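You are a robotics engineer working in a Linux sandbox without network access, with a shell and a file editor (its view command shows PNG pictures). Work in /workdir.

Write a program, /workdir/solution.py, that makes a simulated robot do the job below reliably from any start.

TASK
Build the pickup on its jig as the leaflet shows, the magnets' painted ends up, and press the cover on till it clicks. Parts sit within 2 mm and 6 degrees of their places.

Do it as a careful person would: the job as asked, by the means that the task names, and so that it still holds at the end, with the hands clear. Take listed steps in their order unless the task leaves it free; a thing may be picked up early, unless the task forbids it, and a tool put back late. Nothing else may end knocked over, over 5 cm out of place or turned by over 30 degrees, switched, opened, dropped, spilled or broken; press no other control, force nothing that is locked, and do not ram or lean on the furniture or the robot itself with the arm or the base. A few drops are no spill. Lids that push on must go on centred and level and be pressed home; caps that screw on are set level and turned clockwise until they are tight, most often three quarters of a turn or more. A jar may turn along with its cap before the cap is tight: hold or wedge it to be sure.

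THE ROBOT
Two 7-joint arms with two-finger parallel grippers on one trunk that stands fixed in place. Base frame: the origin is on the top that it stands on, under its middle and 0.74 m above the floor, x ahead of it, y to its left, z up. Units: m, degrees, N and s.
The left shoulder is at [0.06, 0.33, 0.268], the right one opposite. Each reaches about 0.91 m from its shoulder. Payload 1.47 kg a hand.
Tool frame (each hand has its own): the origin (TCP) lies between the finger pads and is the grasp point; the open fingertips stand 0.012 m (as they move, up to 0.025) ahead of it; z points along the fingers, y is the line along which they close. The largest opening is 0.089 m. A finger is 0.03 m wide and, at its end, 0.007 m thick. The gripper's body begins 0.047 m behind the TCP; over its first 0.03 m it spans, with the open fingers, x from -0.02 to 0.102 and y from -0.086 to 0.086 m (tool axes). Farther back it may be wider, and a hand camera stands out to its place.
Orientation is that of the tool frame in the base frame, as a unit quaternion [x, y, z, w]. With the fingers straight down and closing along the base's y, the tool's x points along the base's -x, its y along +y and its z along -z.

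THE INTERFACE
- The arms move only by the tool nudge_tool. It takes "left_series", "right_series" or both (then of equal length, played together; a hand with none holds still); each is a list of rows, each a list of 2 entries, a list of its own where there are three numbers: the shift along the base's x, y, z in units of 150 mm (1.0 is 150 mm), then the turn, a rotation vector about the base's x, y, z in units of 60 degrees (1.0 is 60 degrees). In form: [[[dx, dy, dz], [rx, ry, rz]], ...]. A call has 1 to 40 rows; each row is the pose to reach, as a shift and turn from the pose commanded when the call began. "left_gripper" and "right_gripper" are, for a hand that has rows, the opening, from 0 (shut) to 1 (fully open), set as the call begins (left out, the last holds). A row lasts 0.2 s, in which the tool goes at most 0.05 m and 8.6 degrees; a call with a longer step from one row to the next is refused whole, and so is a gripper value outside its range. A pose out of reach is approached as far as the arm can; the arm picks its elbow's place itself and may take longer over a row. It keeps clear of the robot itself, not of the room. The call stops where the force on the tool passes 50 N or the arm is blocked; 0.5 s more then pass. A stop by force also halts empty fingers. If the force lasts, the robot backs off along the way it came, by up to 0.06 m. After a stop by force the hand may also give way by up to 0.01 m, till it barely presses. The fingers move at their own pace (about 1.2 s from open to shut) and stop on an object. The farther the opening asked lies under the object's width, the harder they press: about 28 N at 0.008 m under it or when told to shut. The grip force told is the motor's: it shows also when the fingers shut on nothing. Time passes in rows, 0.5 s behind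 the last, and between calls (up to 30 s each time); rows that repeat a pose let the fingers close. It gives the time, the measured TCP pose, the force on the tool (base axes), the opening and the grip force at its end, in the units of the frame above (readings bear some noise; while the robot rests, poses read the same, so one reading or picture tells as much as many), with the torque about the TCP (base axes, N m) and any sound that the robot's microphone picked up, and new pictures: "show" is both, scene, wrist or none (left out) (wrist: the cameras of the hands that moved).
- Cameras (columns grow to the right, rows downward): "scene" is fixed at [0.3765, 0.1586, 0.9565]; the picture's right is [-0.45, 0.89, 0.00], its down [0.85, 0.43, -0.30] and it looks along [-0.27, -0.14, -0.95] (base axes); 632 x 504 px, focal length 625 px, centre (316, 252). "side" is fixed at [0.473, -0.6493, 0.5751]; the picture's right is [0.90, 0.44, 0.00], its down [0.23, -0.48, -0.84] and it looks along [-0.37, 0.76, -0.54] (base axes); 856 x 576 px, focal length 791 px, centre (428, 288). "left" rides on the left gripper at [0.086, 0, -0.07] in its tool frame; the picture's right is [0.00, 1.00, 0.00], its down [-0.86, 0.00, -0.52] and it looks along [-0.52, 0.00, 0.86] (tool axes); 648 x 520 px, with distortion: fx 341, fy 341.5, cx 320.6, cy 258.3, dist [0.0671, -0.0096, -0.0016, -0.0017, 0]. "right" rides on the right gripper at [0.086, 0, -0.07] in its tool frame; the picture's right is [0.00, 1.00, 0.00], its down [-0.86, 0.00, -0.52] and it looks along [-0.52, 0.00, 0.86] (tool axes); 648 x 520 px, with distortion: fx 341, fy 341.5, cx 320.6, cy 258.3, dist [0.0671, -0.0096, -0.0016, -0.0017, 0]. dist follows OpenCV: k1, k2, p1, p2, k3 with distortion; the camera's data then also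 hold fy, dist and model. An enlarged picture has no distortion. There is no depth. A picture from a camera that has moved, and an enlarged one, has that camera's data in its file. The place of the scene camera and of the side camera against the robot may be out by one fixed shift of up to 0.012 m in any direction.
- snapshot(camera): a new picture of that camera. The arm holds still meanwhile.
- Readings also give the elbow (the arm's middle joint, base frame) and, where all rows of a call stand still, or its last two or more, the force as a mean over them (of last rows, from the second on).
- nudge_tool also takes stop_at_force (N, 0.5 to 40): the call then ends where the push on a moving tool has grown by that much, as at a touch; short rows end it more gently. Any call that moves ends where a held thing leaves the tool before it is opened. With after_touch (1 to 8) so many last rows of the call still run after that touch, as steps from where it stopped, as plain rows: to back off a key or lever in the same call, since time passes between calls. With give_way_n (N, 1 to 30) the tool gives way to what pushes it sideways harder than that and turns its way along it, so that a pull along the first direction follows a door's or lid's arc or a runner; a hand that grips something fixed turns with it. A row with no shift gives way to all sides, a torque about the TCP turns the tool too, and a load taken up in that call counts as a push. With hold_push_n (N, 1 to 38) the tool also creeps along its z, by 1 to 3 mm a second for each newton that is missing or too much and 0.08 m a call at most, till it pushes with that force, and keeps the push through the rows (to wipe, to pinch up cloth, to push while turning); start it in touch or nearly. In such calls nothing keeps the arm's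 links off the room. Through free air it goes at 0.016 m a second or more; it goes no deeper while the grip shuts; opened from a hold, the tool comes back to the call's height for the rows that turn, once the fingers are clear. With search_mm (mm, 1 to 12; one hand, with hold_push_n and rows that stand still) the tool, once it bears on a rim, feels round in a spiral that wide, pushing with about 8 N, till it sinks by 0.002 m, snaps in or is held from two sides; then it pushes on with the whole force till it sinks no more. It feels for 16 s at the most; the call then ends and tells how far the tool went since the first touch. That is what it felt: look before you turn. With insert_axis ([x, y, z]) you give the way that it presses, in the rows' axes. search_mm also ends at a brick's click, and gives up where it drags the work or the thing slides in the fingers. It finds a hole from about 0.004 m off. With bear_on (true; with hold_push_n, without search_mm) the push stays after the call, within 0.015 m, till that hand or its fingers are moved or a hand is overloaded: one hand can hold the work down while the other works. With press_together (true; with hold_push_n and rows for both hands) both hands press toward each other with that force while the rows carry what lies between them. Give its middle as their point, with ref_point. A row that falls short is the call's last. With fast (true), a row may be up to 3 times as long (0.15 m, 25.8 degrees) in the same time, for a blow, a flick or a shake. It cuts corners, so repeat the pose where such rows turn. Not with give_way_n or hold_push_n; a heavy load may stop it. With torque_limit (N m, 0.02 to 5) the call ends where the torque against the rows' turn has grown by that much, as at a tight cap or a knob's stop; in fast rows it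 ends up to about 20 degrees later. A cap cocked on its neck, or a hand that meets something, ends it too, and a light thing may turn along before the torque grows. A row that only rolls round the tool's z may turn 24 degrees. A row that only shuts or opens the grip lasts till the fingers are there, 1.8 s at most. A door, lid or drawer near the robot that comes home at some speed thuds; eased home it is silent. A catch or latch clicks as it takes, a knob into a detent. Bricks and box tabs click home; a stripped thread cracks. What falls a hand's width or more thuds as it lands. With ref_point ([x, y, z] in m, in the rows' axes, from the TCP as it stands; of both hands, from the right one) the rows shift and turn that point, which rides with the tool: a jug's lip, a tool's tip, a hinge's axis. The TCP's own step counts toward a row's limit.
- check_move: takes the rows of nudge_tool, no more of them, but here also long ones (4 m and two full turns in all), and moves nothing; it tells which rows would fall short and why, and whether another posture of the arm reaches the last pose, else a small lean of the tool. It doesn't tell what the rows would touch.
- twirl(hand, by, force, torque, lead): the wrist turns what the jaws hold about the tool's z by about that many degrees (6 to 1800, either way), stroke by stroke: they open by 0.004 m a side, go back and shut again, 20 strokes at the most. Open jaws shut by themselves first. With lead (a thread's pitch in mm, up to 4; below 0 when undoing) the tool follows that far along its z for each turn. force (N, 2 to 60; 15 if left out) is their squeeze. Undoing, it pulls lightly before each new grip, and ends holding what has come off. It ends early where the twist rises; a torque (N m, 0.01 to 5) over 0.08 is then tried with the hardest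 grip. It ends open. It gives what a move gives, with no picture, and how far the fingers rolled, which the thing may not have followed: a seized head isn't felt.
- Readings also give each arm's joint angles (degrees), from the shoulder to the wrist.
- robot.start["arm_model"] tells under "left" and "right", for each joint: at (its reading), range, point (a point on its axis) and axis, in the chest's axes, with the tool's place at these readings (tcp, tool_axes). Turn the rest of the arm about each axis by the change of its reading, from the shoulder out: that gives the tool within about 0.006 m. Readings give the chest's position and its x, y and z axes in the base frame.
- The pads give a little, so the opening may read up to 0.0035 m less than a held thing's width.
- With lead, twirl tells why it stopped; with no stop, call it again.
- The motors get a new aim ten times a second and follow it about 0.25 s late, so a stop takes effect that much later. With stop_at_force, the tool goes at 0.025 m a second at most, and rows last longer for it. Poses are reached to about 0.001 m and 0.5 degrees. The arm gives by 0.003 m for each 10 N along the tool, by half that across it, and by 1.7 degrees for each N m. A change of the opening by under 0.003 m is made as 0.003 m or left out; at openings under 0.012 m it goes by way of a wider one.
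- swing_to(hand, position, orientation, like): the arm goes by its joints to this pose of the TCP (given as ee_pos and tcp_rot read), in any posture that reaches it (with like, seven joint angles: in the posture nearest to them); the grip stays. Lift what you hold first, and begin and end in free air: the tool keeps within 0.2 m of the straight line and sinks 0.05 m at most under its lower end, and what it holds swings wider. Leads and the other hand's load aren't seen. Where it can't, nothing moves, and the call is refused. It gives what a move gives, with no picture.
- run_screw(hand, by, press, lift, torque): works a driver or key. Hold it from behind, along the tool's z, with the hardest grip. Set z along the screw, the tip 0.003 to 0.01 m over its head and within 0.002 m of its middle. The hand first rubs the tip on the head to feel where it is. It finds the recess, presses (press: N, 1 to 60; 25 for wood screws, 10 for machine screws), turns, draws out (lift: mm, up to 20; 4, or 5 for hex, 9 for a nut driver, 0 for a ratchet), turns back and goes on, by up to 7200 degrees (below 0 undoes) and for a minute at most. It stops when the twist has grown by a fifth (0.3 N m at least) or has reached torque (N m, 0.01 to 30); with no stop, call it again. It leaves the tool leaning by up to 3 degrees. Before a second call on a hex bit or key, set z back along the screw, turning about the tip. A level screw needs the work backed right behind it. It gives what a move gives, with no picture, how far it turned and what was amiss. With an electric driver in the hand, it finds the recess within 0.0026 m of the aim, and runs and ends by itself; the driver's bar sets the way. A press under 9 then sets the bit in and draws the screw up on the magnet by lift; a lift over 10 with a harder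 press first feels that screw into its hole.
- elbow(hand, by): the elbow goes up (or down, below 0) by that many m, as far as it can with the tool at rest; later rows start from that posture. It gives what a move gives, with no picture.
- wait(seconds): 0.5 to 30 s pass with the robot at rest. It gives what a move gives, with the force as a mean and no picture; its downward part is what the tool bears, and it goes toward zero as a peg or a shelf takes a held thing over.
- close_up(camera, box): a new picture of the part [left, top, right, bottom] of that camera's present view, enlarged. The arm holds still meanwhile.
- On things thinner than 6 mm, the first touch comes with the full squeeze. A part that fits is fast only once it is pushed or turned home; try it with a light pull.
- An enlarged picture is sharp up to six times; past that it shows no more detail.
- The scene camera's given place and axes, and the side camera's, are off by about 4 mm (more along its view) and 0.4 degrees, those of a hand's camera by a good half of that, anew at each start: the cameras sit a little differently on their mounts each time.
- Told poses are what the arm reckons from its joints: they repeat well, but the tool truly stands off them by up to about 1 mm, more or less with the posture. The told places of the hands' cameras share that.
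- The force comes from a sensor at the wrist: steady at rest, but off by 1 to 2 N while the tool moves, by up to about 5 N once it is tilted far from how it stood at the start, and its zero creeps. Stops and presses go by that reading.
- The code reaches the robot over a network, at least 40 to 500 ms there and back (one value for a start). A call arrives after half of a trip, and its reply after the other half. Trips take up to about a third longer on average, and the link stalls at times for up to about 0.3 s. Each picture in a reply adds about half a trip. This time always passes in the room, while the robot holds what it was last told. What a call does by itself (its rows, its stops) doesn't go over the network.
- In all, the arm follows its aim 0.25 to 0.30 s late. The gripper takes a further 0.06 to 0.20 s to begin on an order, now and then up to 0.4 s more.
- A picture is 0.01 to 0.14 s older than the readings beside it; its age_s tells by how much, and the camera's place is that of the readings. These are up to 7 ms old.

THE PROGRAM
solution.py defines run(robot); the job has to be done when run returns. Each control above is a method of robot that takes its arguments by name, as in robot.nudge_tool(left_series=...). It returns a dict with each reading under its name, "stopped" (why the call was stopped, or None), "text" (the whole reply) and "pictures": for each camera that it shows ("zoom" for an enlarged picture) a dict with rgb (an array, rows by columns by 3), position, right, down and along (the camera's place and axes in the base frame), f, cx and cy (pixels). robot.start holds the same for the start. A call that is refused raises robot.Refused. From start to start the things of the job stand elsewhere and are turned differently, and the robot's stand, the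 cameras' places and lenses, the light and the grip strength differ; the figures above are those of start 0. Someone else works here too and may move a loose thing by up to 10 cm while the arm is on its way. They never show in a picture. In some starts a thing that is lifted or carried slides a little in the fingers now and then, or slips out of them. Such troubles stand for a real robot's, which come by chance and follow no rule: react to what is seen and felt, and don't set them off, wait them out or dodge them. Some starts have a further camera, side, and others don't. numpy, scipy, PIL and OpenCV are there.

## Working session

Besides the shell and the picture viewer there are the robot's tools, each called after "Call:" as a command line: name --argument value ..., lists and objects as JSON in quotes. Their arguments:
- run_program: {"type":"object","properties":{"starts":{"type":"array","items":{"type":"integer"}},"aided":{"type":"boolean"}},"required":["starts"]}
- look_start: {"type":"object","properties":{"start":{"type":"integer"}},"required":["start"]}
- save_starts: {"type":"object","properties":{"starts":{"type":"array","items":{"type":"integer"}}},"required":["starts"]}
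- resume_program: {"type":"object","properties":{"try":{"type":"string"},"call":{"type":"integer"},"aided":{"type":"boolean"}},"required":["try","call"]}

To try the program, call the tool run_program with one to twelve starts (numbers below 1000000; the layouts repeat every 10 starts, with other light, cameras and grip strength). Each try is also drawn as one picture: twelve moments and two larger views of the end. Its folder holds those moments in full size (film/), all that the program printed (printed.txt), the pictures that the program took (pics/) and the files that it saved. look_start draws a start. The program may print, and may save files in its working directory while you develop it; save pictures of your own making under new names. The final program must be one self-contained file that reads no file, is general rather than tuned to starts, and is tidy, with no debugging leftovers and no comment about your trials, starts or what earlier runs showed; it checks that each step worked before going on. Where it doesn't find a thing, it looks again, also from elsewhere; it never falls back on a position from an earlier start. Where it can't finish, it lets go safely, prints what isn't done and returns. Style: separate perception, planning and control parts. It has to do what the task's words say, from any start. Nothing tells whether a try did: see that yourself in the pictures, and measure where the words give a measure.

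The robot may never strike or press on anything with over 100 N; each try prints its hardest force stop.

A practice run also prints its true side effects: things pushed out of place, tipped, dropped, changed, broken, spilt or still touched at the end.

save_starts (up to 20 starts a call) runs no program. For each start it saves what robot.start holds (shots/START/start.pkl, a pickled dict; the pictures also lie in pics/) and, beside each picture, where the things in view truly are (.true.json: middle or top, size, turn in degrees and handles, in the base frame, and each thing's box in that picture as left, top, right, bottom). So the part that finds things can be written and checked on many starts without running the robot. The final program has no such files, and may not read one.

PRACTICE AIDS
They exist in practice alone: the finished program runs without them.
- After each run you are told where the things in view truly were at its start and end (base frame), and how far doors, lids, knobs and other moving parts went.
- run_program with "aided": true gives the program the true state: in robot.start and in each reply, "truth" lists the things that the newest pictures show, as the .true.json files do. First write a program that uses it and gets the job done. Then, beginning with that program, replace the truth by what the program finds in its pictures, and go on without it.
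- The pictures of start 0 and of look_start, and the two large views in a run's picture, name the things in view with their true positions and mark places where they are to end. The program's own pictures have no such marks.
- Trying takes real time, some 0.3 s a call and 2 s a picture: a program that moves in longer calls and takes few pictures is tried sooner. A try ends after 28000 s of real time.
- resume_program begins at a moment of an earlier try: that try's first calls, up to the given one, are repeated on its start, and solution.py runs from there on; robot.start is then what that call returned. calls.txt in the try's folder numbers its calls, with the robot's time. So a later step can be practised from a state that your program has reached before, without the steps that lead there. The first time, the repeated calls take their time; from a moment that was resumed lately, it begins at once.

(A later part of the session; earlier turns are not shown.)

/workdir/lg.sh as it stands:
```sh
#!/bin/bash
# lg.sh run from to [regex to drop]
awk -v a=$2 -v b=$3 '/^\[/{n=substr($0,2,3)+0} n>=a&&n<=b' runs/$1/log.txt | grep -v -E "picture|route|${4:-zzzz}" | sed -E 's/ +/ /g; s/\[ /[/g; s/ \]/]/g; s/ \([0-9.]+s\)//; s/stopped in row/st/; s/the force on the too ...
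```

Call:
run_program --starts '[20,21,22,23,24,25,26,27,28,29,35,37]' --aided true

```text
start 20: the program ran to its end; ended at 430 s after 281 calls; force stops 0; side effects: none; picture: runs/027_start20/film.png
truly, at the start (base frame, m): copper base plate middle [0.188, -0.175, 0.018], turned 92.0 degrees; wound bobbin middle [0.113, -0.235, 0.017], turned 162.0 degrees; blue-tipped pole magnet middle [0.219, -0.036, 0.01], turned 3.0 degrees; red-tipped pole magnet middle [0.166, 0.228, 0.011], turned -4.0 degrees; red-tipped pole magnet middle [0.165, 0.171, 0.011], turned 44.0 degrees; blue-tipped pole magnet middle [0.075, 0.136, 0.01], turned -132.0 degrees; blue-tipped pole magnet middle [0.123, 0.216, 0.02], turned -90.0 degrees; pickup cover middle [0.023, -0.14, 0.013], turned -77.0 degrees; magnet rack middle [0.123, 0.18, 0.009], turned 90.0 degrees; pickup parts board middle [0.125, -0.178, 0.009], turned 92.0 degrees; pickup jig middle [0.133, -0.03, 0.019], turned 90.0 degrees
truly, at the end (base frame, m): copper base plate middle [0.137, -0.031, 0.028], turned 90.0 degrees; wound bobbin middle [0.137, -0.03, 0.037], turned 90.0 degrees; blue-tipped pole magnet middle [0.133, -0.015, 0.039], turned 21.0 degrees; blue-tipped pole magnet middle [0.133, -0.004, 0.039], turned -105.0 degrees; red-tipped pole magnet middle [0.133, -0.025, 0.04], turned 10.0 degrees; red-tipped pole magnet middle [0.133, -0.035, 0.04], turned -40.0 degrees; blue-tipped pole magnet middle [0.133, -0.046, 0.039], turned -158.0 degrees; blue-tipped pole magnet middle [0.133, -0.056, 0.039], turned -74.0 degrees; pickup cover middle [0.133, -0.03, 0.039], turned -90.0 degrees
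[281] real 839 cpu 112 sim 430.3

start 21: the program ran to its end; ended at 403 s after 282 calls; force stops 0; side effects: none; picture: runs/027_start21/film.png
truly, at the start (base frame, m): copper base plate middle [0.116, 0.02, 0.018], turned -88.0 degrees; wound bobbin middle [0.18, 0.022, 0.017], turned -88.0 degrees; blue-tipped pole magnet middle [0.103, -0.237, 0.01], turned -164.0 degrees; blue-tipped pole magnet middle [0.208, -0.401, 0.01], turned 106.0 degrees; red-tipped pole magnet middle [0.177, -0.344, 0.021], turned 90.0 degrees; red-tipped pole magnet middle [0.144, -0.406, 0.011], turned 37.0 degrees; blue-tipped pole magnet middle [0.215, -0.369, 0.01], turned -91.0 degrees; blue-tipped pole magnet middle [0.134, -0.431, 0.01], turned -4.0 degrees; pickup cover middle [0.24, 0.025, 0.016], turned -88.0 degrees; pickup leaflet middle [0.477, -0.176, 0.133], turned -76.0 degrees; red plug middle [0.219, -0.8, 0.006], turned 90.0 degrees; red patch lead middle [0.24, -0.717, 0.003]; red plug middle [0.259, -0.8, 0.006], turned 86.0 degrees; pickup parts board middle [0.179, 0.022, 0.009], turned -88.0 degrees; pickup jig middle [0.167, -0.17, 0.019], turned -90.0 degrees; blue plug middle [0.301, -0.8, 0.006], turned 125.0 degrees
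truly, at the end (base frame, m): copper base plate middle [0.163, -0.17, 0.028], turned -90.0 degrees; wound bobbin middle [0.163, -0.17, 0.037], turned -90.0 degrees; blue-tipped pole magnet middle [0.167, -0.186, 0.039], turned -163.0 degrees; blue-tipped pole magnet middle [0.167, -0.145, 0.039], turned -164.0 degrees; red-tipped pole magnet middle [0.167, -0.165, 0.04], turned 1.0 degrees; red-tipped pole magnet middle [0.167, -0.175, 0.04], turned 142.0 degrees; blue-tipped pole magnet middle [0.167, -0.155, 0.039], turned -4.0 degrees; blue-tipped pole magnet middle [0.167, -0.196, 0.039], turned 107.0 degrees; pickup cover middle [0.167, -0.17, 0.039], turned -90.0 degrees
[282] real 744 cpu 74 sim 402.5

start 22: the program ran to its end; ended at 393 s after 272 calls; force stops 0; side effects: none; picture: runs/027_start22/film.png
truly, at the start (base frame, m): copper base plate middle [0.124, 0.197, 0.018], turned -90.0 degrees; wound bobbin middle [0.213, 0.226, 0.017], turned 74.0 degrees; blue-tipped pole magnet middle [0.109, -0.151, 0.01], turned 13.0 degrees; blue-tipped pole magnet middle [0.212, -0.156, 0.01], turned -39.0 degrees; red-tipped pole magnet middle [0.136, -0.121, 0.011], turned -144.0 degrees; red-tipped pole magnet middle [0.206, -0.209, 0.011], turned -61.0 degrees; blue-tipped pole magnet middle [0.177, -0.168, 0.02], turned 90.0 degrees; blue-tipped pole magnet middle [0.14, -0.169, 0.01], turned 1.0 degrees; pickup cover middle [0.299, 0.155, 0.013], turned -163.0 degrees; pickup leaflet middle [0.501, -0.013, 0.133], turned -95.0 degrees; yellow patch lead middle [0.403, -0.516, 0.003]; pickup parts board middle [0.187, 0.197, 0.009], turned -90.0 degrees; magnet rack middle [0.177, -0.18, 0.009], turned -90.0 degrees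; blue patch lead middle [0.321, -0.516, 0.003]; pickup jig middle [0.167, 0.03, 0.019], turned -90.0 degrees
truly, at the end (base frame, m): copper base plate middle [0.163, 0.03, 0.028], turned -90.0 degrees; wound bobbin middle [0.163, 0.03, 0.037], turned -90.0 degrees; blue-tipped pole magnet middle [0.167, 0.045, 0.039], turned 7.0 degrees; blue-tipped pole magnet middle [0.167, 0.004, 0.039], turned -22.0 degrees; red-tipped pole magnet middle [0.167, 0.035, 0.04], turned -165.0 degrees; red-tipped pole magnet middle [0.167, 0.024, 0.04], turned -14.0 degrees; blue-tipped pole magnet middle [0.167, 0.014, 0.039], turned -45.0 degrees; blue-tipped pole magnet middle [0.167, 0.056, 0.039], turned 166.0 degrees; pickup cover middle [0.167, 0.03, 0.039], turned 90.0 degrees
[272] real 734 cpu 73 sim 393.2

start 23: the program ran to its end; ended at 320 s after 135 calls; force stops 0; side effects: none; picture: runs/027_start23/film.png
truly, at the start (base frame, m): copper base plate middle [0.114, 0.12, 0.018], turned -90.0 degrees; wound bobbin middle [0.171, 0.171, 0.017], turned 96.0 degrees; blue-tipped pole magnet middle [0.118, -0.195, 0.01], turned 172.0 degrees; blue-tipped pole magnet middle [0.227, -0.328, 0.01], turned 171.0 degrees; red-tipped pole magnet middle [0.209, -0.232, 0.011], turned -23.0 degrees; red-tipped pole magnet middle [0.177, -0.34, 0.021], turned 90.0 degrees; blue-tipped pole magnet middle [0.177, -0.268, 0.02], turned 90.0 degrees; blue-tipped pole magnet middle [0.177, -0.316, 0.02], turned 90.0 degrees; pickup cover middle [0.286, 0.097, 0.011], turned 84.0 degrees; pickup leaflet middle [0.502, -0.035, 0.133], turned -84.0 degrees; red plug middle [0.219, -0.7, 0.006], turned 90.0 degrees; red plug middle [0.259,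 -0.7, 0.006], turned 86.0 degrees; blue plug middle [0.301, -0.7, 0.006], turned 125.0 degrees; red patch lead middle [0.239, -0.617, 0.003]; blue plug middle [0.341, -0.7, 0.006], turned 87.0 degrees; blue patch lead middle [0.321, -0.616, 0.003]
truly, at the end (base frame, m): copper base plate middle [0.163, -0.069, 0.028], turned -90.0 degrees; wound bobbin middle [0.492, 0.37, 0.013], turned 51.0 degrees; blue-tipped pole magnet middle [0.118, -0.195, 0.01], turned 172.0 degrees; blue-tipped pole magnet middle [0.227, -0.328, 0.01], turned 171.0 degrees; red-tipped pole magnet middle [0.209, -0.232, 0.011], turned -23.0 degrees; red-tipped pole magnet middle [0.177, -0.34, 0.021], turned 90.0 degrees; blue-tipped pole magnet middle [0.177, -0.268, 0.02], turned 90.0 degrees; blue-tipped pole magnet middle [0.177, -0.316, 0.02], turned 90.0 degrees; pickup cover middle [0.286, 0.097, 0.011], turned 84.0 degrees
truly, parts that move: shipping box right back ear turns from 90 (shut) to 0 (open) degrees: 0 at the start, 0 to 0 on the way, 0 at the end; shipping box right side turns from 90 (shut) to 0 (open) degrees: 0 at the start, 0 to 0 on the way, 0 at the end; shipping box right lid wing turns from 90 (shut) to 0 (open) degrees: 0 at the start, 0 to 0 on the way, 0 at the end
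[69] bobbin: stopped (right hand): the held thing left the tool; the commanded pose is now the measured one
[133] Stopped: the bobbin is nowhere to be seen. Not done: bobbin, red magnet in hole 3, red magnet in hole 4, blue magnet in hole 2, blue magnet in hole 5, blue magnet in hole 1, blue magnet in hole 6, cover.
[135] real 642 cpu 97 sim 319.6

start 24: the program ran to its end; ended at 564 s after 162 calls; force stops 0; side effects: none; picture: runs/027_start24/film.png
truly, at the start (base frame, m): copper base plate middle [0.108, 0.179, 0.018], turned -92.0 degrees; wound bobbin middle [0.172, 0.177, 0.017], turned -92.0 degrees; blue-tipped pole magnet middle [0.082, 0.063, 0.01], turned 96.0 degrees; blue-tipped pole magnet middle [0.177, -0.192, 0.02], turned 90.0 degrees; red-tipped pole magnet middle [0.223, -0.13, 0.011], turned 86.0 degrees; red-tipped pole magnet middle [0.142, -0.16, 0.011], turned -116.0 degrees; blue-tipped pole magnet middle [0.212, -0.185, 0.01], turned 80.0 degrees; blue-tipped pole magnet middle [0.22, -0.225, 0.01], turned -120.0 degrees; pickup cover middle [0.284, 0.126, 0.007], turned -119.0 degrees; pickup leaflet middle [0.483, 0.055, 0.133], turned -94.0 degrees; magnet rack middle [0.177, -0.18, 0.009], turned -90.0 degrees; pickup parts board middle [0.171, 0.177, 0.009], turned -92.0 degrees; pickup jig middle [0.167, 0.03, 0.019], turned -90.0 degrees
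truly, at the end (base frame, m): copper base plate middle [0.205, 0.109, 0.017], turned -51.0 degrees; wound bobbin middle [0.172, 0.177, 0.017], turned -93.0 degrees; blue-tipped pole magnet middle [0.082, 0.063, 0.01], turned 96.0 degrees; blue-tipped pole magnet middle [0.177, -0.192, 0.02], turned 90.0 degrees; red-tipped pole magnet middle [0.223, -0.13, 0.011], turned 86.0 degrees; red-tipped pole magnet middle [0.142, -0.16, 0.011], turned -116.0 degrees; blue-tipped pole magnet middle [0.212, -0.185, 0.01], turned 80.0 degrees; blue-tipped pole magnet middle [0.22, -0.225, 0.01], turned -120.0 degrees; pickup cover middle [0.284, 0.126, 0.007], turned -119.0 degrees
[35] base plate: stopped (right hand): the held thing left the tool; the commanded pose is now the measured one
[48] base plate: there is no way of taking it
[62] base plate: there is no way of taking it
[76] base plate: there is no way of taking it
[90] base plate: there is no way of taking it
[104] base plate: there is no way of taking it
[118] base plate: there is no way of taking it
[132] base plate: there is no way of taking it
[146] base plate: there is no way of taking it
[160] base plate: there is no way of taking it
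[160] Stopped: gave up on the base plate. Not done: base plate, bobbin, red magnet in hole 3, red magnet in hole 4, blue magnet in hole 2, blue magnet in hole 5, blue magnet in hole 1, blue magnet in hole 6, cover.
[162] real 1110 cpu 324 sim 564.2

start 25: the program ran to its end; ended at 919 s after 479 calls; force stops 0; side effects: none; picture: runs/027_start25/film.png
truly, at the start (base frame, m): copper base plate middle [0.116, 0.054, 0.018], turned -93.0 degrees; wound bobbin middle [0.18, 0.05, 0.017], turned -93.0 degrees; blue-tipped pole magnet middle [0.28, -0.29, 0.01], turned -118.0 degrees; blue-tipped pole magnet middle [0.153, -0.347, 0.01], turned 29.0 degrees; red-tipped pole magnet middle [0.214, -0.308, 0.011], turned 69.0 degrees; red-tipped pole magnet middle [0.215, -0.366, 0.011], turned -122.0 degrees; blue-tipped pole magnet middle [0.184, -0.318, 0.02], turned 89.0 degrees; blue-tipped pole magnet middle [0.139, -0.381, 0.01], turned 173.0 degrees; pickup cover middle [0.241, 0.047, 0.016], turned -93.0 degrees; pickup leaflet middle [0.462, -0.066, 0.133], turned -83.0 degrees; red plug middle [0.219, -0.75, 0.006], turned 90.0 degrees; red patch lead middle [0.239, -0.667, 0.003]; red plug middle [0.259, -0.75, 0.006], turned 86.0 degrees; blue plug middle [0.301, -0.75, 0.006], turned 125.0 degrees; blue patch lead middle [0.321, -0.666, 0.003]; blue plug middle [0.341, -0.75, 0.006], turned 87.0 degrees
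truly, at the end (base frame, m): copper base plate middle [0.163, -0.12, 0.028], turned -90.0 degrees; wound bobbin middle [0.163, -0.12, 0.037], turned -90.0 degrees; blue-tipped pole magnet middle [0.167, -0.105, 0.039], turned -136.0 degrees; blue-tipped pole magnet middle [0.167, -0.147, 0.039], turned -60.0 degrees; red-tipped pole magnet middle [0.167, -0.125, 0.04], turned -17.0 degrees; red-tipped pole magnet middle [0.167, -0.115, 0.04], turned -69.0 degrees; blue-tipped pole magnet middle [0.168, -0.136, 0.039], turned 135.0 degrees; blue-tipped pole magnet middle [0.167, -0.094, 0.039], turned -117.0 degrees; pickup cover middle [0.196, -0.119, 0.027], turned -86.0 degrees
[331] cover: stopped (left hand): the held thing left the tool; the commanded pose is now the measured one
[347] cover: there is no way of taking it
[363] cover: there is no way of taking it
[379] cover: there is no way of taking it
[395] cover: there is no way of taking it
[411] cover: there is no way of taking it
[428] cover: there is no way of taking it
[444] cover: there is no way of taking it
[460] cover: there is no way of taking it
[476] cover: there is no way of taking it
[476] Stopped: gave up on the cover. Not done: cover.
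[479] real 1483 cpu 235 sim 919.0

start 26: the program ran to its end; ended at 466 s after 306 calls; force stops 0; side effects: none; picture: runs/027_start26/film.png
truly, at the start (base frame, m): copper base plate middle [0.115, 0.2, 0.018], turned -100.0 degrees; wound bobbin middle [0.178, 0.189, 0.017], turned -100.0 degrees; blue-tipped pole magnet middle [0.236, -0.279, 0.01], turned -100.0 degrees; blue-tipped pole magnet middle [0.136, -0.214, 0.01], turned 140.0 degrees; red-tipped pole magnet middle [0.227, -0.163, 0.011], turned 157.0 degrees; red-tipped pole magnet middle [0.141, -0.169, 0.003], turned -90.0 degrees; blue-tipped pole magnet middle [0.219, -0.194, 0.01], turned 11.0 degrees; blue-tipped pole magnet middle [0.177, -0.216, 0.02], turned 90.0 degrees; pickup cover middle [0.28, 0.139, 0.014], turned 164.0 degrees; pickup leaflet middle [0.504, 0.052, 0.133], turned -77.0 degrees; magnet rack middle [0.177, -0.18, 0.009], turned -90.0 degrees; pickup jig middle [0.167, 0.03, 0.019], turned -90.0 degrees; yellow patch lead middle [0.403, -0.516, 0.003]; blue patch lead middle [0.321, -0.516, 0.003]; pickup parts board middle [0.177, 0.189, 0.009], turned -100.0 degrees; red patch lead middle [0.239, -0.517, 0.003]
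truly, at the end (base frame, m): copper base plate middle [0.163, 0.03, 0.028], turned -90.0 degrees; wound bobbin middle [0.163, 0.03, 0.037], turned -90.0 degrees; blue-tipped pole magnet middle [0.167, 0.046, 0.039], turned 46.0 degrees; blue-tipped pole magnet middle [0.167, 0.004, 0.039], turned 115.0 degrees; red-tipped pole magnet middle [0.167, 0.035, 0.04], turned -164.0 degrees; red-tipped pole magnet middle [0.167, 0.025, 0.04], turned -117.0 degrees; blue-tipped pole magnet middle [0.167, 0.014, 0.039], turned -87.0 degrees; blue-tipped pole magnet middle [0.167, 0.056, 0.039], turned 150.0 degrees; pickup cover middle [0.167, 0.03, 0.039], turned 90.0 degrees
[61] bobbin: stopped (right hand): the held thing left the tool; the commanded pose is now the measured one
[306] real 912 cpu 95 sim 465.8

start 27: the program ran to its end; ended at 709 s after 370 calls; force stops 0; side effects: none; picture: runs/027_start27/film.png
truly, at the start (base frame, m): copper base plate middle [0.108, 0.146, 0.018], turned -79.0 degrees; wound bobbin middle [0.172, 0.191, 0.017], turned 72.0 degrees; blue-tipped pole magnet middle [0.288, -0.131, 0.01], turned 28.0 degrees; blue-tipped pole magnet middle [0.218, -0.263, 0.003], turned -175.0 degrees; red-tipped pole magnet middle [0.199, -0.218, 0.021], turned 69.0 degrees; red-tipped pole magnet middle [0.207, -0.194, 0.021], turned 82.0 degrees; blue-tipped pole magnet middle [0.205, -0.287, 0.01], turned -102.0 degrees; blue-tipped pole magnet middle [0.173, -0.285, 0.02], turned 69.0 degrees; pickup cover middle [0.282, 0.178, 0.013], turned -120.0 degrees; pickup leaflet middle [0.499, -0.032, 0.133], turned -76.0 degrees; red plug middle [0.259, -0.65, 0.006], turned 86.0 degrees; blue plug middle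 [0.301, -0.65, 0.006], turned 125.0 degrees; red plug middle [0.219, -0.65, 0.006], turned 90.0 degrees; blue plug middle [0.341, -0.65, 0.006], turned 87.0 degrees; yellow plug middle [0.383, -0.65, 0.006], turned 96.0 degrees; red patch lead middle [0.239, -0.567, 0.003]
truly, at the end (base frame, m): copper base plate middle [0.163, -0.02, 0.028], turned -90.0 degrees; wound bobbin middle [0.163, -0.02, 0.037], turned -90.0 degrees; blue-tipped pole magnet middle [0.167, -0.004, 0.038], turned 127.0 degrees; blue-tipped pole magnet middle [0.024, -1.042, 0.003], turned 89.0 degrees; red-tipped pole magnet middle [0.168, -0.014, 0.04], turned 106.0 degrees; red-tipped pole magnet middle [0.167, -0.025, 0.04], turned 140.0 degrees; blue-tipped pole magnet middle [0.168, -0.035, 0.038], turned -142.0 degrees; blue-tipped pole magnet middle [0.167, 0.006, 0.038], turned 57.0 degrees; pickup cover middle [0.282, 0.178, 0.013], turned -120.0 degrees
truly, parts that move: shipping box right back ear turns from 90 (shut) to 0 (open) degrees: 0 at the start, 0 to 0 on the way, 0 at the end; shipping box right side turns from 90 (shut) to 0 (open) degrees: 0 at the start, 0 to 0 on the way, 0 at the end
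[43] base plate: it left the fingers
[70] bobbin: stopped in row 3 (right hand): the held thing left the tool; the commanded pose is now the measured one
[246] blue magnet in hole 6: the left hand fell short of its pose
[282] blue magnet in hole 6: it had to be set down for another grasp
[301] blue magnet in hole 6: stopped (left hand): the held thing left the tool; the commanded pose is now the measured one
[368] Stopped: the blue magnet is nowhere to be seen. Not done: blue magnet in hole 6, cover.
[370] real 1176 cpu 169 sim 708.9

start 28: the program ran to its end; ended at 503 s after 301 calls; force stops 0; side effects: none; picture: runs/027_start28/film.png
truly, at the start (base frame, m): copper base plate middle [0.106, 0.025, 0.018], turned -94.0 degrees; wound bobbin middle [0.17, 0.021, 0.017], turned -94.0 degrees; blue-tipped pole magnet middle [0.25, -0.333, 0.01], turned -125.0 degrees; blue-tipped pole magnet middle [0.177, -0.344, 0.02], turned -145.0 degrees; red-tipped pole magnet middle [0.209, -0.412, 0.011], turned 27.0 degrees; red-tipped pole magnet middle [0.222, -0.379, 0.011], turned 29.0 degrees; blue-tipped pole magnet middle [0.225, -0.327, 0.01], turned -35.0 degrees; blue-tipped pole magnet middle [0.137, -0.409, 0.01], turned -15.0 degrees; pickup cover middle [0.303, -0.074, 0.007], turned -62.0 degrees; pickup leaflet middle [0.496, -0.121, 0.133], turned -79.0 degrees; red plug middle [0.219, -0.8, 0.006], turned 90.0 degrees; red patch lead middle [0.239, -0.717, 0.003]; red plug middle [0.259, -0.8, 0.006], turned 86.0 degrees; blue plug middle [0.301, -0.8, 0.006], turned 125.0 degrees; blue patch lead middle [0.321, -0.716, 0.003]; pickup parts board middle [0.169, 0.021, 0.009], turned -94.0 degrees
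truly, at the end (base frame, m): copper base plate middle [0.163, -0.17, 0.028], turned -90.0 degrees; wound bobbin middle [0.163, -0.171, 0.037], turned -90.0 degrees; blue-tipped pole magnet middle [0.167, -0.155, 0.039], turned -104.0 degrees; blue-tipped pole magnet middle [0.167, -0.144, 0.039], turned -136.0 degrees; red-tipped pole magnet middle [0.167, -0.176, 0.04], turned -41.0 degrees; red-tipped pole magnet middle [0.167, -0.165, 0.04], turned -4.0 degrees; blue-tipped pole magnet middle [0.167, -0.186, 0.039], turned -42.0 degrees; blue-tipped pole magnet middle [0.167, -0.196, 0.039], turned -37.0 degrees; pickup cover middle [0.167, -0.17, 0.039], turned -90.0 degrees
[301] real 792 cpu 72 sim 502.8

start 29: the program ran to its end; ended at 419 s after 284 calls; force stops 0; side effects: none; picture: runs/027_start29/film.png
truly, at the start (base frame, m): copper base plate middle [0.117, 0.088, 0.018], turned -88.0 degrees; wound bobbin middle [0.181, 0.09, 0.017], turned -88.0 degrees; blue-tipped pole magnet middle [0.099, -0.22, 0.01], turned 129.0 degrees; red-tipped pole magnet middle [0.135, -0.225, 0.011], turned 116.0 degrees; red-tipped pole magnet middle [0.225, -0.312, 0.011], turned -142.0 degrees; blue-tipped pole magnet middle [0.145, -0.268, 0.01], turned 119.0 degrees; blue-tipped pole magnet middle [0.141, -0.247, 0.01], turned 18.0 degrees; pickup cover middle [0.31, 0.058, 0.012], turned 31.0 degrees; pickup leaflet middle [0.505, -0.114, 0.133], turned -80.0 degrees; yellow patch lead middle [0.403, -0.616, 0.003]; blue patch lead middle [0.321, -0.616, 0.003]; pickup jig middle [0.167, -0.07, 0.019], turned -90.0 degrees; yellow plug middle [0.383, -0.7, 0.006], turned 96.0 degrees; red patch lead middle [0.24, -0.617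, 0.003]; yellow plug middle [0.423, -0.7, 0.006], turned 65.0 degrees; blue plug middle [0.341, -0.7, 0.006], turned 87.0 degrees
truly, at the end (base frame, m): copper base plate middle [0.163, -0.07, 0.028], turned -90.0 degrees; wound bobbin middle [0.163, -0.07, 0.037], turned -90.0 degrees; blue-tipped pole magnet middle [0.167, -0.086, 0.039], turned 23.0 degrees; blue-tipped pole magnet middle [0.167, -0.055, 0.039], turned -54.0 degrees; red-tipped pole magnet middle [0.167, -0.076, 0.04], turned 130.0 degrees; red-tipped pole magnet middle [0.167, -0.065, 0.04], turned -96.0 degrees; blue-tipped pole magnet middle [0.167, -0.096, 0.039], turned 71.0 degrees; blue-tipped pole magnet middle [0.167, -0.044, 0.039], turned -58.0 degrees; pickup cover middle [0.167, -0.07, 0.039], turned 90.0 degrees
[210] blue magnet in hole 6: the fingers met something on their way down
[284] real 757 cpu 77 sim 419.4

start 35: the program ran to its end; ended at 746 s after 429 calls; force stops 0; side effects: none; picture: runs/027_start35/film.png
truly, at the start (base frame, m): copper base plate middle [0.116, 0.054, 0.018], turned -93.0 degrees; wound bobbin middle [0.18, 0.05, 0.017], turned -93.0 degrees; blue-tipped pole magnet middle [0.28, -0.29, 0.01], turned -118.0 degrees; blue-tipped pole magnet middle [0.153, -0.347, 0.01], turned 29.0 degrees; red-tipped pole magnet middle [0.215, -0.366, 0.011], turned -122.0 degrees; blue-tipped pole magnet middle [0.184, -0.318, 0.02], turned 89.0 degrees; pickup cover middle [0.241, 0.047, 0.016], turned -93.0 degrees; pickup leaflet middle [0.462, -0.066, 0.133], turned -83.0 degrees; red plug middle [0.219, -0.75, 0.006], turned 90.0 degrees; red patch lead middle [0.239, -0.667, 0.003]; red plug middle [0.259,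 -0.75, 0.006], turned 86.0 degrees; blue plug middle [0.301, -0.75, 0.006], turned 125.0 degrees; blue patch lead middle [0.321, -0.666, 0.003]; blue plug middle [0.341, -0.75, 0.006], turned 87.0 degrees; yellow plug middle [0.383, -0.75, 0.006], turned 96.0 degrees; yellow patch lead middle [0.403, -0.666, 0.003]
truly, at the end (base frame, m): copper base plate middle [0.163, -0.12, 0.028], turned -90.0 degrees; wound bobbin middle [0.163, -0.12, 0.037], turned -90.0 degrees; blue-tipped pole magnet middle [0.167, -0.105, 0.039], turned 166.0 degrees; blue-tipped pole magnet middle [0.167, -0.146, 0.039], turned -15.0 degrees; red-tipped pole magnet middle [0.167, -0.126, 0.04], turned 47.0 degrees; red-tipped pole magnet middle [0.167, -0.115, 0.04], turned -47.0 degrees; blue-tipped pole magnet middle [0.167, -0.136, 0.039], turned -166.0 degrees; blue-tipped pole magnet middle [0.167, -0.094, 0.039], turned -164.0 degrees; pickup cover middle [0.167, -0.12, 0.039], turned -90.0 degrees
[127] red magnet in hole 4: the fingers met something on their way down
[429] real 1207 cpu 134 sim 745.7

start 37: the program ran to its end; ended at 936 s after 464 calls; force stops 0; side effects: none; picture: runs/027_start37/film.png
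truly, at the start (base frame, m): copper base plate middle [0.108, 0.146, 0.018], turned -79.0 degrees; wound bobbin middle [0.172, 0.191, 0.017], turned 72.0 degrees; blue-tipped pole magnet middle [0.288, -0.131, 0.01], turned 28.0 degrees; blue-tipped pole magnet middle [0.218, -0.263, 0.003], turned -175.0 degrees; red-tipped pole magnet middle [0.199, -0.218, 0.021], turned 69.0 degrees; red-tipped pole magnet middle [0.207, -0.194, 0.021], turned 82.0 degrees; blue-tipped pole magnet middle [0.205, -0.287, 0.01], turned -102.0 degrees; blue-tipped pole magnet middle [0.173, -0.285, 0.02], turned 69.0 degrees; pickup cover middle [0.282, 0.178, 0.013], turned -120.0 degrees; red plug middle [0.259, -0.65, 0.006], turned 86.0 degrees; blue plug middle [0.301, -0.65, 0.006], turned 125.0 degrees; red plug middle [0.219, -0.65, 0.006], turned 90.0 degrees; blue plug middle [0.341, -0.65, 0.006], turned 87.0 degrees; yellow plug middle [0.383, -0.65, 0.006], turned 96.0 degrees; red patch lead middle [0.239, -0.567, 0.003]; blue patch lead middle [0.321, -0.566, 0.003]
truly, at the end (base frame, m): copper base plate middle [0.163, -0.021, 0.028], turned -90.0 degrees; wound bobbin middle [0.163, -0.02, 0.037], turned -90.0 degrees; blue-tipped pole magnet middle [0.167, -0.005, 0.039], turned 134.0 degrees; blue-tipped pole magnet middle [0.393, -0.241, 0.003], turned 180.0 degrees; red-tipped pole magnet middle [0.167, -0.015, 0.04], turned 105.0 degrees; red-tipped pole magnet middle [0.167, -0.025, 0.04], turned 135.0 degrees; blue-tipped pole magnet middle [0.167, -0.036, 0.039], turned -145.0 degrees; blue-tipped pole magnet middle [0.167, 0.006, 0.039], turned 60.0 degrees; pickup cover middle [0.282, 0.178, 0.013], turned -120.0 degrees
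[210] blue magnet in hole 6: the left hand fell short of its pose
[245] blue magnet in hole 6: it had to be set down for another grasp
[266] blue magnet in hole 6: it had to be set down for another grasp
[292] blue magnet in hole 6: it had to be set down for another grasp
[325] blue magnet in hole 6: it had to be set down for another grasp
[345] blue magnet in hole 6: it had to be set down for another grasp
[374] blue magnet in hole 6: it had to be set down for another grasp
[410] blue magnet in hole 6: it had to be set down for another grasp
[430] blue magnet in hole 6: it had to be set down for another grasp
[460] blue magnet in hole 6: it had to be set down for another grasp
[460] Stopped: gave up on the blue magnet in hole 6. Not done: blue magnet in hole 6, cover.
[464] real 1469 cpu 202 sim 935.7
```

```bash
cd /workdir; echo 23; ./lg.sh 027_start23 57 70 "^ <|review|measure|follow|true_m"; echo 24; ./lg.sh 027_start24 26 36 "^ <|review|measure|follow|true_m"; echo 25;  ./lg.sh 027_start25 322 332 "^ <|review|measure|follow|true_m"; echo 26;  ./lg.sh 027_start26 55 61 "^ <|review|measure|follow|true_m"
```

```text
23
[57 122] nudge r [166.7 170.3 120.4] w 26.1 F [-0.2 -0.2 0.] [108 18 -31 116 11 50 154] 
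 <board [177.3 120.1 0.] y90 t0.1 s1.00/0.53 err[0.3 0.1 -4.5] tt0>
 <bobbin [167.1 171.4 8.6] y96 t0.4 s0.84/0.90 err[0.1 0.7 -0.9] tt0>
[59 124] nudge r [166.9 170.8 121.2] w 26.1 F [-0.2 -0.3 0.2] [108 18 -31 116 12 49 154] 
[60 126] nudge r [167.1 171.1 62.4] w 26.1 F [-0.2 -0.1 -0.1] [105 24 -28 118 16 41 151] 
[62 127] nudge r [166.8 171.2 59.7] w 26.1 F [0. -0.1 -0.1] [105 24 -28 118 17 41 150] 
[63 130] nudge r [166.9 171. 41.] w 26.1 F [-0.2 -0.1 -0.1] [103 27 -26 118 19 39 149] stop_at_force=4 
[64 132] nudge r [166.9 170.8 40.9] w 15.8 F [-0.2 -0.1 0.] [103 27 -26 118 19 39 149] 
[65 133] nudge r [167. 171.1 62.9] w 15.8 F [0. -0.1 -0.6] [104 24 -28 118 17 42 150] 
[66 135] nudge r [166.6 170.6 121.2] w 15.8 F [-0.1 -0.2 -0.6] [106 18 -30 116 12 50 154] 
[67 137] swing r [271.6 228.1 187.] w 15.8 F [-0.6 -0.6 -0.7] [118 17 -48 122 -46 18 147] dq 2 
[68 137] REFUSED swing_to it found no way there; nothing moved
[68 137] explore 5
[70 142] swing r [256.3 90. 397.] w 0.0 F [-0.6 -1. -0.1] [138 -40 -41 127 -69 76 125] dq 0 
24
[26 69] nudge r [108.8 178.6 121.] w 40.0 F [0.5 0. -0.4] [24 34 67 115 -37 57 -158] 
[27 70] nudge r [108.2 179.2 63.3] w 40.0 F [0.2 0.2 0.2] [30 39 60 116 -44 51 -154] 
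[29 71] nudge r [108. 179.1 59.7] w 40.0 F [0. 0.3 0.] [30 39 60 116 -44 50 -154] 
[30 74] nudge r [108.6 179.4 40.7] w 40.0 F [0.2 0.1 0.] [32 41 57 116 -47 49 -152] stop_at_force=4 
[31 75] nudge r [108.2 179.6 40.8] w 30.1 F [0.3 0.1 0.] [32 41 57 116 -47 49 -152] 
[32 77] nudge r [107.9 179.2 63.5] w 30.1 F [0.2 0.3 -0.2] [30 39 60 116 -44 51 -154] 
[33 78] nudge r [107.9 179. 121.4] w 30.1 F [0.3 0.6 -0.4] [25 34 67 115 -37 57 -158] 
[33 78] explore 5
[34 81] swing r [425.2 160.1 307.6] w 30.1 F [-0.4 -0.3 -0.9] [-21 39 91 106 -52 50 -162] dq 1 
[35 82] explore 5
[36 84] swing r [237.5 83.9 178.2] w 0.0 F [0. 0.7 0.] [-2 39 90 116 -50 84 -125] dq 1 
25
 <board [179.1 51.3 -0.] y87 t0.1 s0.99/0.64 err[0.1 1.3 -4.5] tt0>
 <cover [241.2 47.9 9.2] y87 t0.4 s0.99/0.84 err[0.2 0.8 0.2] tt0>
[323 525] nudge l [241.6 47.7 121.] w 30.1 F [0.4 -0.2 0.2] [65 -16 -8 153 -3 44 -34] 
[324 527] nudge l [241.4 47.6 66.2] w 30.1 F [0.4 -0.3 0.5] [65 -7 -8 155 -2 32 -35] 
[326 528] nudge l [241.7 47.3 61.7] w 30.1 F [0.6 -0.1 0.4] [65 -6 -8 155 -2 32 -34] 
[327 530] nudge l [241.2 47.6 42.8] w 30.1 F [0.4 -0.1 0.3] [65 -2 -8 156 0 27 -35] stop_at_force=4 
[328 532] nudge l [241.2 47.8 43.5] w 19.5 F [0.8 -0.4 1.9] [65 -2 -8 156 0 28 -35] 
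[329 533] nudge l [241.6 47.6 65.2] w 19.5 F [0.4 -0.2 0.2] [64 -6 -7 155 -1 32 -34] 
[330 534] nudge l [241.8 47.2 122.] w 19.5 F [0.5 -0.3 0.5] [67 -16 -10 152 -4 45 -33] 
[331 537] explore 3
[332 538] swing l [230.5 -87.5 360.4] w 0.0 F [0.4 -0.1 0.] [43 -9 24 105 2 79 -4] dq 1 
26
[56 103] nudge r [181.9 187.6 60.7] w 26.0 F [0.2 0.1 0.3] [23 45 62 110 -49 56 -151] 
[57 106] nudge r [181.5 187.7 42.4] w 26.0 F [0.5 0.2 0.4] [24 47 60 110 -51 54 -150] stop_at_force=4 
[58 107] nudge r [181.5 187.7 42.4] w 16.0 F [0.6 0.2 0.1] [24 47 60 110 -51 54 -150] 
[59 108] nudge r [181.1 187.4 64.4] w 16.0 F [0.1 0.4 -0.7] [23 45 62 110 -49 56 -152] 
[60 110] nudge r [181.7 187.5 121.2] w 16.0 F [0.1 0.2 -0.3] [19 40 68 109 -43 62 -155] 
[60 110] explore 7
```

```bash
cd /workdir && echo 27; ./lg.sh 027_start27 33 43 "^ <|review|measure|follow|true_m"; ./lg.sh 027_start27 66 70 "^ <|review|measure|follow|true_m";  ./lg.sh 027_start27 240 302 "^ <|review|follow|true_m|explore" | cut -c1-150
```

```text
27
[33 79] nudge r [108.2 141.7 65.7] w 29.9 F [0.2 0.3 0.] [126 29 -43 114 18 57 151] 
[34 80] nudge r [108.1 141.9 121.] w 29.9 F [0. 0. -0.4] [129 24 -48 112 14 64 153] 
[34 80] explore 8
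[35 83] swing r [289.8 124.9 433.6] w 29.9 F [0.2 -0.1 -0.3] [53 -21 5 122 24 41 142] dq 2 
[36 85] swing r [163.7 -23.6 120.5] w 29.9 F [0.1 0. -0.3] [6 -25 67 144 21 60 145] dq 0 
[37 86] nudge r [163.9 -23.1 121.] w 29.9 F [0.1 0.1 -0.3] [6 -25 66 144 21 60 145] 
[38 86] sight_assembly [167.2 -20. 1.6] <jig [167.3 -19.4 0.] y-90 t0.0 s0.96/0.29 err[0.3 0.6 -1.] tt0>
[39 88] nudge r [163.8 -23.4 68.2] w 29.9 F [0.5 -0.2 0.3] [-8 -16 82 148 16 48 150] 
[40 88] sight_assembly [167.3 -20.2 1.8] <jig [167.4 -19.3 0.] y-90 t0.0 s0.97/0.25 err[0.4 0.7 -1.] tt0>
[40 88] find_held <base p [167.9 -19.4 42.8] y-90 t0.8 s0.99/0.68 err[-0.1 -0.4 1.7] tt1> moved [-0.3 -0.1 0.2 -0.9 0.1 0.]
[41 89] nudge r [163.3 -24.3 71.4] w 29.9 F [0.2 0.3 0.] [-5 -17 80 148 17 48 150] 
[42 90] nudge r [162.8 -24.5 69.3] w 29.9 F [0.3 -0.3 -0.4] [-5 -17 80 148 17 47 150] 
[43 92] insert search=False lift 1.7
[43 92] !!!! base plate: it left the fingers
[66 140] nudge r [169.3 193. 61.2] w 26.1 F [0.2 -0.2 0.1] [81 25 -3 113 2 42 5] 
[67 143] nudge r [168.4 193.1 42.8] w 26.1 F [0.1 0.1 -0.1] [81 27 -3 113 2 40 5] stop_at_force=4 
[68 144] nudge r [168.4 193.1 42.8] w 15.9 F [0.2 -0.1 -0.1] [81 27 -3 113 2 40 5] 
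[69 145] nudge r [169.5 192.7 64.6] w 15.9 F [-0.1 -0.4 -0.2] [80 25 -3 113 2 42 5] 
[240 410] nudge l [206.2 -194.2 48.8] w 60.3 F [0.3 -0.5 -0.3] [76 27 -1 113 -4 38 -32] 
[241 412] nudge l [207.2 -195.2 30.2] w 60.3 F [0.5 -0.1 0.2] [76 29 -1 113 -5 36 -32] stop_at_force=4 
[242 414] nudge l [207.7 -195. 30.4] w 50.5 F [0. -0.7 0.4] [75 29 0 113 -4 36 -32] 
[243 417] nudge l [184.4 -183.4 31.4] w 50.5 F [8.3 -1.1 0.2] [78 27 -1 117 -5 34 -27] 
[244 418] nudge l [180.8 -182.6 30.4] w 51.9 F [12.1 1.4 0.3] [78 27 0 117 -5 34 -28] 
[245 420] nudge l [170.3 -184.6 29.3] w 60.0 F [0.1 -0.2 0.2] [78 27 1 117 -5 35 -30] 
[246 421] nudge l [170.5 -183.6 53.7] w 60.0 F [0.5 -0.3 0.1] [77 24 2 117 -5 38 -30] 
[246 421] !!!! blue magnet in hole 6: the left hand fell short of its pose
[247 422] nudge l [170.4 -183.8 121.1] w 60.0 F [0.3 -0.1 -0.1] [76 17 3 115 -4 47 -31] 
[248 424] swing l [93.6 -44.1 440.2] w 60.0 F [0.4 -0.1 0.2] [79 -5 -3 87 14 112 15] dq 12 
[249 427] swing l [82.2 8.9 661.6] w 60.0 F [0.4 0.1 0.3] [86 -18 -5 64 8 111 7] dq 4 
[250 428] swing l [60.3 196.1 840.8] w 60.0 F [0.1 -0.2 1.] [88 -30 -1 40 3 110 -1] dq 3 
[251 431] swing r [205.4 -147. 632.] w 26.1 F [-0.2 -0.1 -0.2] [63 -36 -8 82 1 110 -76] dq 0 
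[252 434] swing r [241. -258.8 387.9] w 26.1 F [-0.2 0. -0.1] [40 -41 -14 123 -2 112 -150] dq 0 
[254 436] swing r [204.1 -145.6 633.8] w 26.1 F [0.2 -0.2 -0.2] [64 -36 -7 81 0 111 -76] dq 1 
[255 439] swing r [60.3 -196. 841.8] w 26.1 F [0.1 -0.3 -0.1] [87 -30 -1 40 3 110 -1] dq 3 
[256 441] swing l [89.3 20.9 648.9] w 60.0 F [0.1 0.1 0.4] [90 -29 0 81 -8 99 46] dq 4 
[257 443] swing l [116.3 -1.9 385.1] w 60.0 F [-0.3 -0.1 -0.1] [81 -28 8 119 -12 88 89] dq 4 
[259 446] swing l [116. 258.1 385.4] w 60.0 F [0.1 -0.2 -0.1] [101 -75 2 137 -17 120 93] dq 4 
 <board [168.4 156.5 0.] y102 t0.2 s0.95/1.00 err[-0.6 -1.5 -4.5] tt0>
 <cover [280.3 177.1 5.7] y60 t11.0 s0.99/0.95 err[-0.4 -0.7 -0.4] tt10>
 <jig [166. -21. 0.] y-90 t0.1 s0.78/0.76>
 <rack [159.5 -238.3 0.] y79 t0.0 s1.00/0.54>
 <board [167.6 157.4 -0.] y101 t0.3 s0.95/1.00 err[-1.4 -0.6 -4.5] tt0>
 <cover [279.8 177.6 5.6] y60 t9.5 s1.00/0.88 err[-1.1 -0.1 -0.5] tt10>
 <jig [166. -21. 0.] y-90 t0.1 s0.78/0.76>
 <rack [160.2 -237. -0.] y78 t0.0 s0.99/1.00>
 <blue m [219.3 -254.6 3.1] y101 t90.0 s0.83/1.00 err[1. -1.1 0.1] tt90>
[260 446] plan_pick <opt left c1018 [218.6 -281.6 25.2] lean0 yaw-91 g0 [79 37 -4 82 3 61 -18]>
[261 462] swing l [103.3 -19.6 341.2] w 60.0 F [0. -0.2 0.5] [89 -30 1 129 -11 75 58] dq 3 
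[262 464] swing l [184.8 -210.7 137.7] w 60.0 F [-0.2 -0.1 -0.2] [83 14 -5 121 -7 31 24] dq 0 
 <rack [159.9 -235.3 0.] y79 t0.1 s1.00/0.77 err[-0.1 0.7 -0.5] tt0>
 <blue m [219. -252.6 3.1] y89 t90.0 s0.86/1.00 err[0.7 0.9 0.1] tt90>
[263 464] look_closer None
[263 464] plan_pick <opt left c1014 [218.2 -279.6 25.2] lean0 yaw-92 g0 [78 37 -3 83 2 60 -18]>
[263 464] make_room False
[264 470] swing l [218.3 -279.8 121.5] w 60.0 F [0.2 0.1 0.] [78 37 -4 82 2 61 -18] dq 0 
[265 472] nudge l [218.3 -279.8 121.7] w 13.3 F [0.2 -0.1 -0.1] [78 37 -4 83 2 60 -18] 
 <rack [160.2 -235.4 0.] y79 t0.1 s1.00/0.70 err[0.2 0.6 -0.5] tt0>
 <blue m [219.4 -252.6 3.1] y88 t90.0 s0.78/1.00 err[1.2 0.9 0.1] tt90>
[267 473] nudge l [218.3 -279.8 121.7] w 13.3 F [0.2 -0.1 0.] [78 37 -4 83 2 60 -18] 
[268 475] nudge l [218.3 -279.6 59.3] w 13.3 F [-0.1 -0.2 0.1] [78 42 -3 85 2 53 -17] 
[269 475] measure <blue m [217.9 -252.8 3.1] y-95 t90.0 s0.93/1.00 err[0.6 0.7 0.1] tt90>
[270 476] nudge l [219.6 -280. 54.4] w 13.3 F [0.2 0. 0.2] [78 42 -4 85 3 53 -12] 
[271 480] nudge l [219.7 -279.8 25.4] w 13.3 F [0.1 0.3 1.] [78 45 -4 86 3 50 -12] stop_at_force=4 st 16 (left hand): touch
[272 482] nudge l [219.7 -279.8 25.3] w 6.4 F [0.1 0. -0.1] [78 45 -4 86 3 50 -12] 
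[273 484] nudge l [219.9 -279.6 58.1] w 6.1 F [0.2 -0.1 -0.2] [78 42 -3 85 3 53 -12] 
[274 486] nudge l [220.3 -279.8 120.6] w 6.1 F [0.1 -0.3 -0.2] [78 37 -3 82 2 60 -11] 
[275 488] swing l [325.1 -321.6 177.2] w 6.1 F [-0.2 0. -0.2] [95 42 -33 77 6 50 -16] dq 2 
[276 489] swing l [337.3 -376.4 368.1] w 6.1 F [-0.2 0.1 0.1] [114 49 -65 71 12 39 -20] dq 3 
[277 492] swing l [246.5 -295. 121.] w 6.1 F [0.3 -0.3 0.] [98 48 -38 73 29 68 -27] dq 2 
[278 493] nudge l [246.4 -295. 121.2] w 6.1 F [0.2 -0.1 -0.2] [98 48 -38 73 29 68 -27] 
[279 495] nudge l [246.6 -294.5 60.3] w 6.1 F [-0.2 0.1 0.5] [97 52 -35 76 31 61 -28] 
[280 500] nudge l [245.7 -295.2 25.4] w 6.1 F [0.1 0.2 1.] [96 55 -33 76 32 58 -28] stop_at_force=4 st 20 (left hand): touch
[281 501] nudge l [245.8 -295.2 25.7] w 12.8 F [0.3 0. 0.7] [96 55 -33 76 32 58 -28] 
[282 503] nudge l [245.5 -294.5 49.2] w 12.8 F [-0.1 -0.2 -0.2] [96 53 -33 77 30 60 -28] 
[282 503] set_aside None
[282 503] !!!! blue magnet in hole 6: it had to be set down for another grasp
[282 503] plan_pick <opt left c1003 [246. -294.7 25.2] lean0 yaw-85 g0 [99 49 -40 73 31 69 -28]>
[283 509] nudge l [245.5 -294.5 120.8] w 12.8 F [0.4 0.1 -0.1] [96 47 -34 74 26 67 -26] 
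[284 511] swing l [298.2 -243.5 138.1] w 12.8 F [0.2 0.1 0.1] [58 34 5 86 15 60 -95] dq 2 
 <rack [160.2 -235.4 0.] y79 t0.1 s1.00/0.70 err[0.2 0.6 -0.5] tt0>
 <blue m [243.7 -268.5 3.1] y94 t90.0 s0.96/1.00 err[1.4 0.1 0.1] tt90>
[285 511] look_closer None
[285 511] plan_pick <opt left c1018 [245.7 -295.4 25.2] lean0 yaw-86 g0 [98 49 -39 73 31 69 -28]>
[285 511] make_room False
[286 518] swing l [384.6 -235.4 319.] w 12.8 F [0.2 0.1 0.2] [57 21 -11 86 49 64 -36] dq 3 
[287 520] swing l [246.4 -295.4 121.2] w 12.8 F [0.2 0.1 0.2] [96 48 -36 73 28 68 -26] dq 4 
[288 521] nudge l [245.9 -295.5 120.8] w 12.8 F [0.3 0.3 0.2] [96 48 -36 73 28 68 -26] 
 <rack [160.2 -235.4 0.] y79 t0.1 s1.00/0.70 err[0.2 0.6 -0.5] tt0>
 <blue m [241.9 -267.8 3.1] y101 t90.0 s0.79/1.00 err[0.6 0.8 0.1] tt90>
[290 522] nudge l [246.8 -294.4 120.9] w 12.8 F [-0.1 0.2 0.1] [97 48 -36 73 28 68 -20] 
[291 524] nudge l [246.7 -294.4 59.4] w 12.8 F [0. 0.2 -0.3] [96 52 -33 76 30 61 -22] 
[292 524] measure <blue m [243.6 -268. 3.1] y-84 t90.0 s0.92/1.00 err[1.3 0.5 0.1] tt90>
[293 526] nudge l [245.5 -294.5 54.2] w 12.8 F [-0.2 0.1 0.] [95 52 -32 76 29 60 -27] 
[294 530] nudge l [246. -295.3 25.5] w 12.8 F [-0.1 0.4 0.9] [95 55 -32 77 31 57 -28] stop_at_force=4 st 17 (left hand): touch
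[295 531] nudge l [246. -295.2 25.5] w 6.4 F [-0.1 0. 0.5] [95 55 -32 77 31 57 -28] 
[296 533] nudge l [245.4 -295. 59.2] w 6.4 F [-0.1 -0.1 -0.1] [96 51 -33 77 29 60 -28] 
[297 535] nudge l [246. -294.5 121.1] w 6.4 F [0.2 0.2 -0.2] [95 47 -34 74 26 67 -26] 
[298 536] swing l [291.8 -320.4 377.4] w 6.1 F [0.4 0.4 0.1] [71 25 -6 69 16 62 -15] dq 2 
[299 538] swing l [277.6 -231.7 682.1] w 6.1 F [0. 0.4 0.6] [50 4 17 64 9 58 -5] dq 0 
[300 541] swing l [305.4 -301.3 389.6] w 6.1 F [0.3 0. 0.3] [51 22 23 73 -6 60 -4] dq 0 
[301 542] swing l [290.2 -306.2 315.3] w 0.0 F [-3.6 1. 18.] [51 28 26 74 -12 62 -3] dq 13 heard: thud, thud | stopped (left hand): the held thing lef
[301 542] !!!! blue magnet in hole 6: stopped (left hand): the held thing left the tool; the commanded pose is now the measured one
[302 544] swing l [378.8 -192.7 590.2] w 0.0 F [-0.1 0.1 0.5] [58 8 4 65 -9 67 -26] dq 2 
```

```bash
cd /workdir && ./lg.sh 027_start24 44 48 "^ <(red|blue|jig|rack|board)" | tail -12;  ./lg.sh 027_start25 340 347 "^ <(jig|rack|board)" | tail -8; python3 sn.py 027_start24 48 48r; cp pics/a.png pics/b.png; python3 sn.py 027_start25 347 347r; python3 -c "
import cv2,numpy as np
cv2.imwrite('pics/c.png',np.vstack([cv2.imread('pics/b.png'),cv2.imread('pics/a.png')]))"
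```

```text
[47 126] swing l [174. 55.6 152.8] w 40.3 F [0.1 0.2 -0.2] [79 -19 -3 148 -14 64 143] dq 3 
[48 126] review 
 <jig [166.7 29.3 0.] y-90 t0.1 s0.86/0.52 err[-0.3 -0.7 -1.] tt0>
 <board [170.7 176.9 0.] y88 t0.0 s0.97/0.43 err[-0.3 -0.1 -4.5] tt0>
 <base p [207.4 111.6 16.1] y-51 t30.1 s0.98/0.97 err[-0. 0.7 1.8] tt27>
 <bobbin [175.2 177.3 9.6] y-93 t0.8 s0.66/0.81 err[-0.8 0.4 0.1] tt0>
 <cover [284.2 126.3 0.4] y61 t0.5 s0.98/0.97 err[0.2 0.3 0.4] tt0>
[48 126] look_closer None
[48 126] plan_pick None
[48 126] plan_pick None
[48 126] make_room False
[48 126] !!!! base plate: there is no way of taking it
 <blue m [194.3 -110.8 20.9] y-95 t90.0 s0.84/1.00>
 <jig [166.6 -119.3 0.] y-90 t0.2 s0.79/0.71 err[-0.4 0.7 -1.] tt0>
[347 576] look_closer None
[347 576] plan_pick None
[347 576] plan_pick None
[347 576] make_room False
[347 576] !!!! cover: there is no way of taking it
[347 576] explore 3
```

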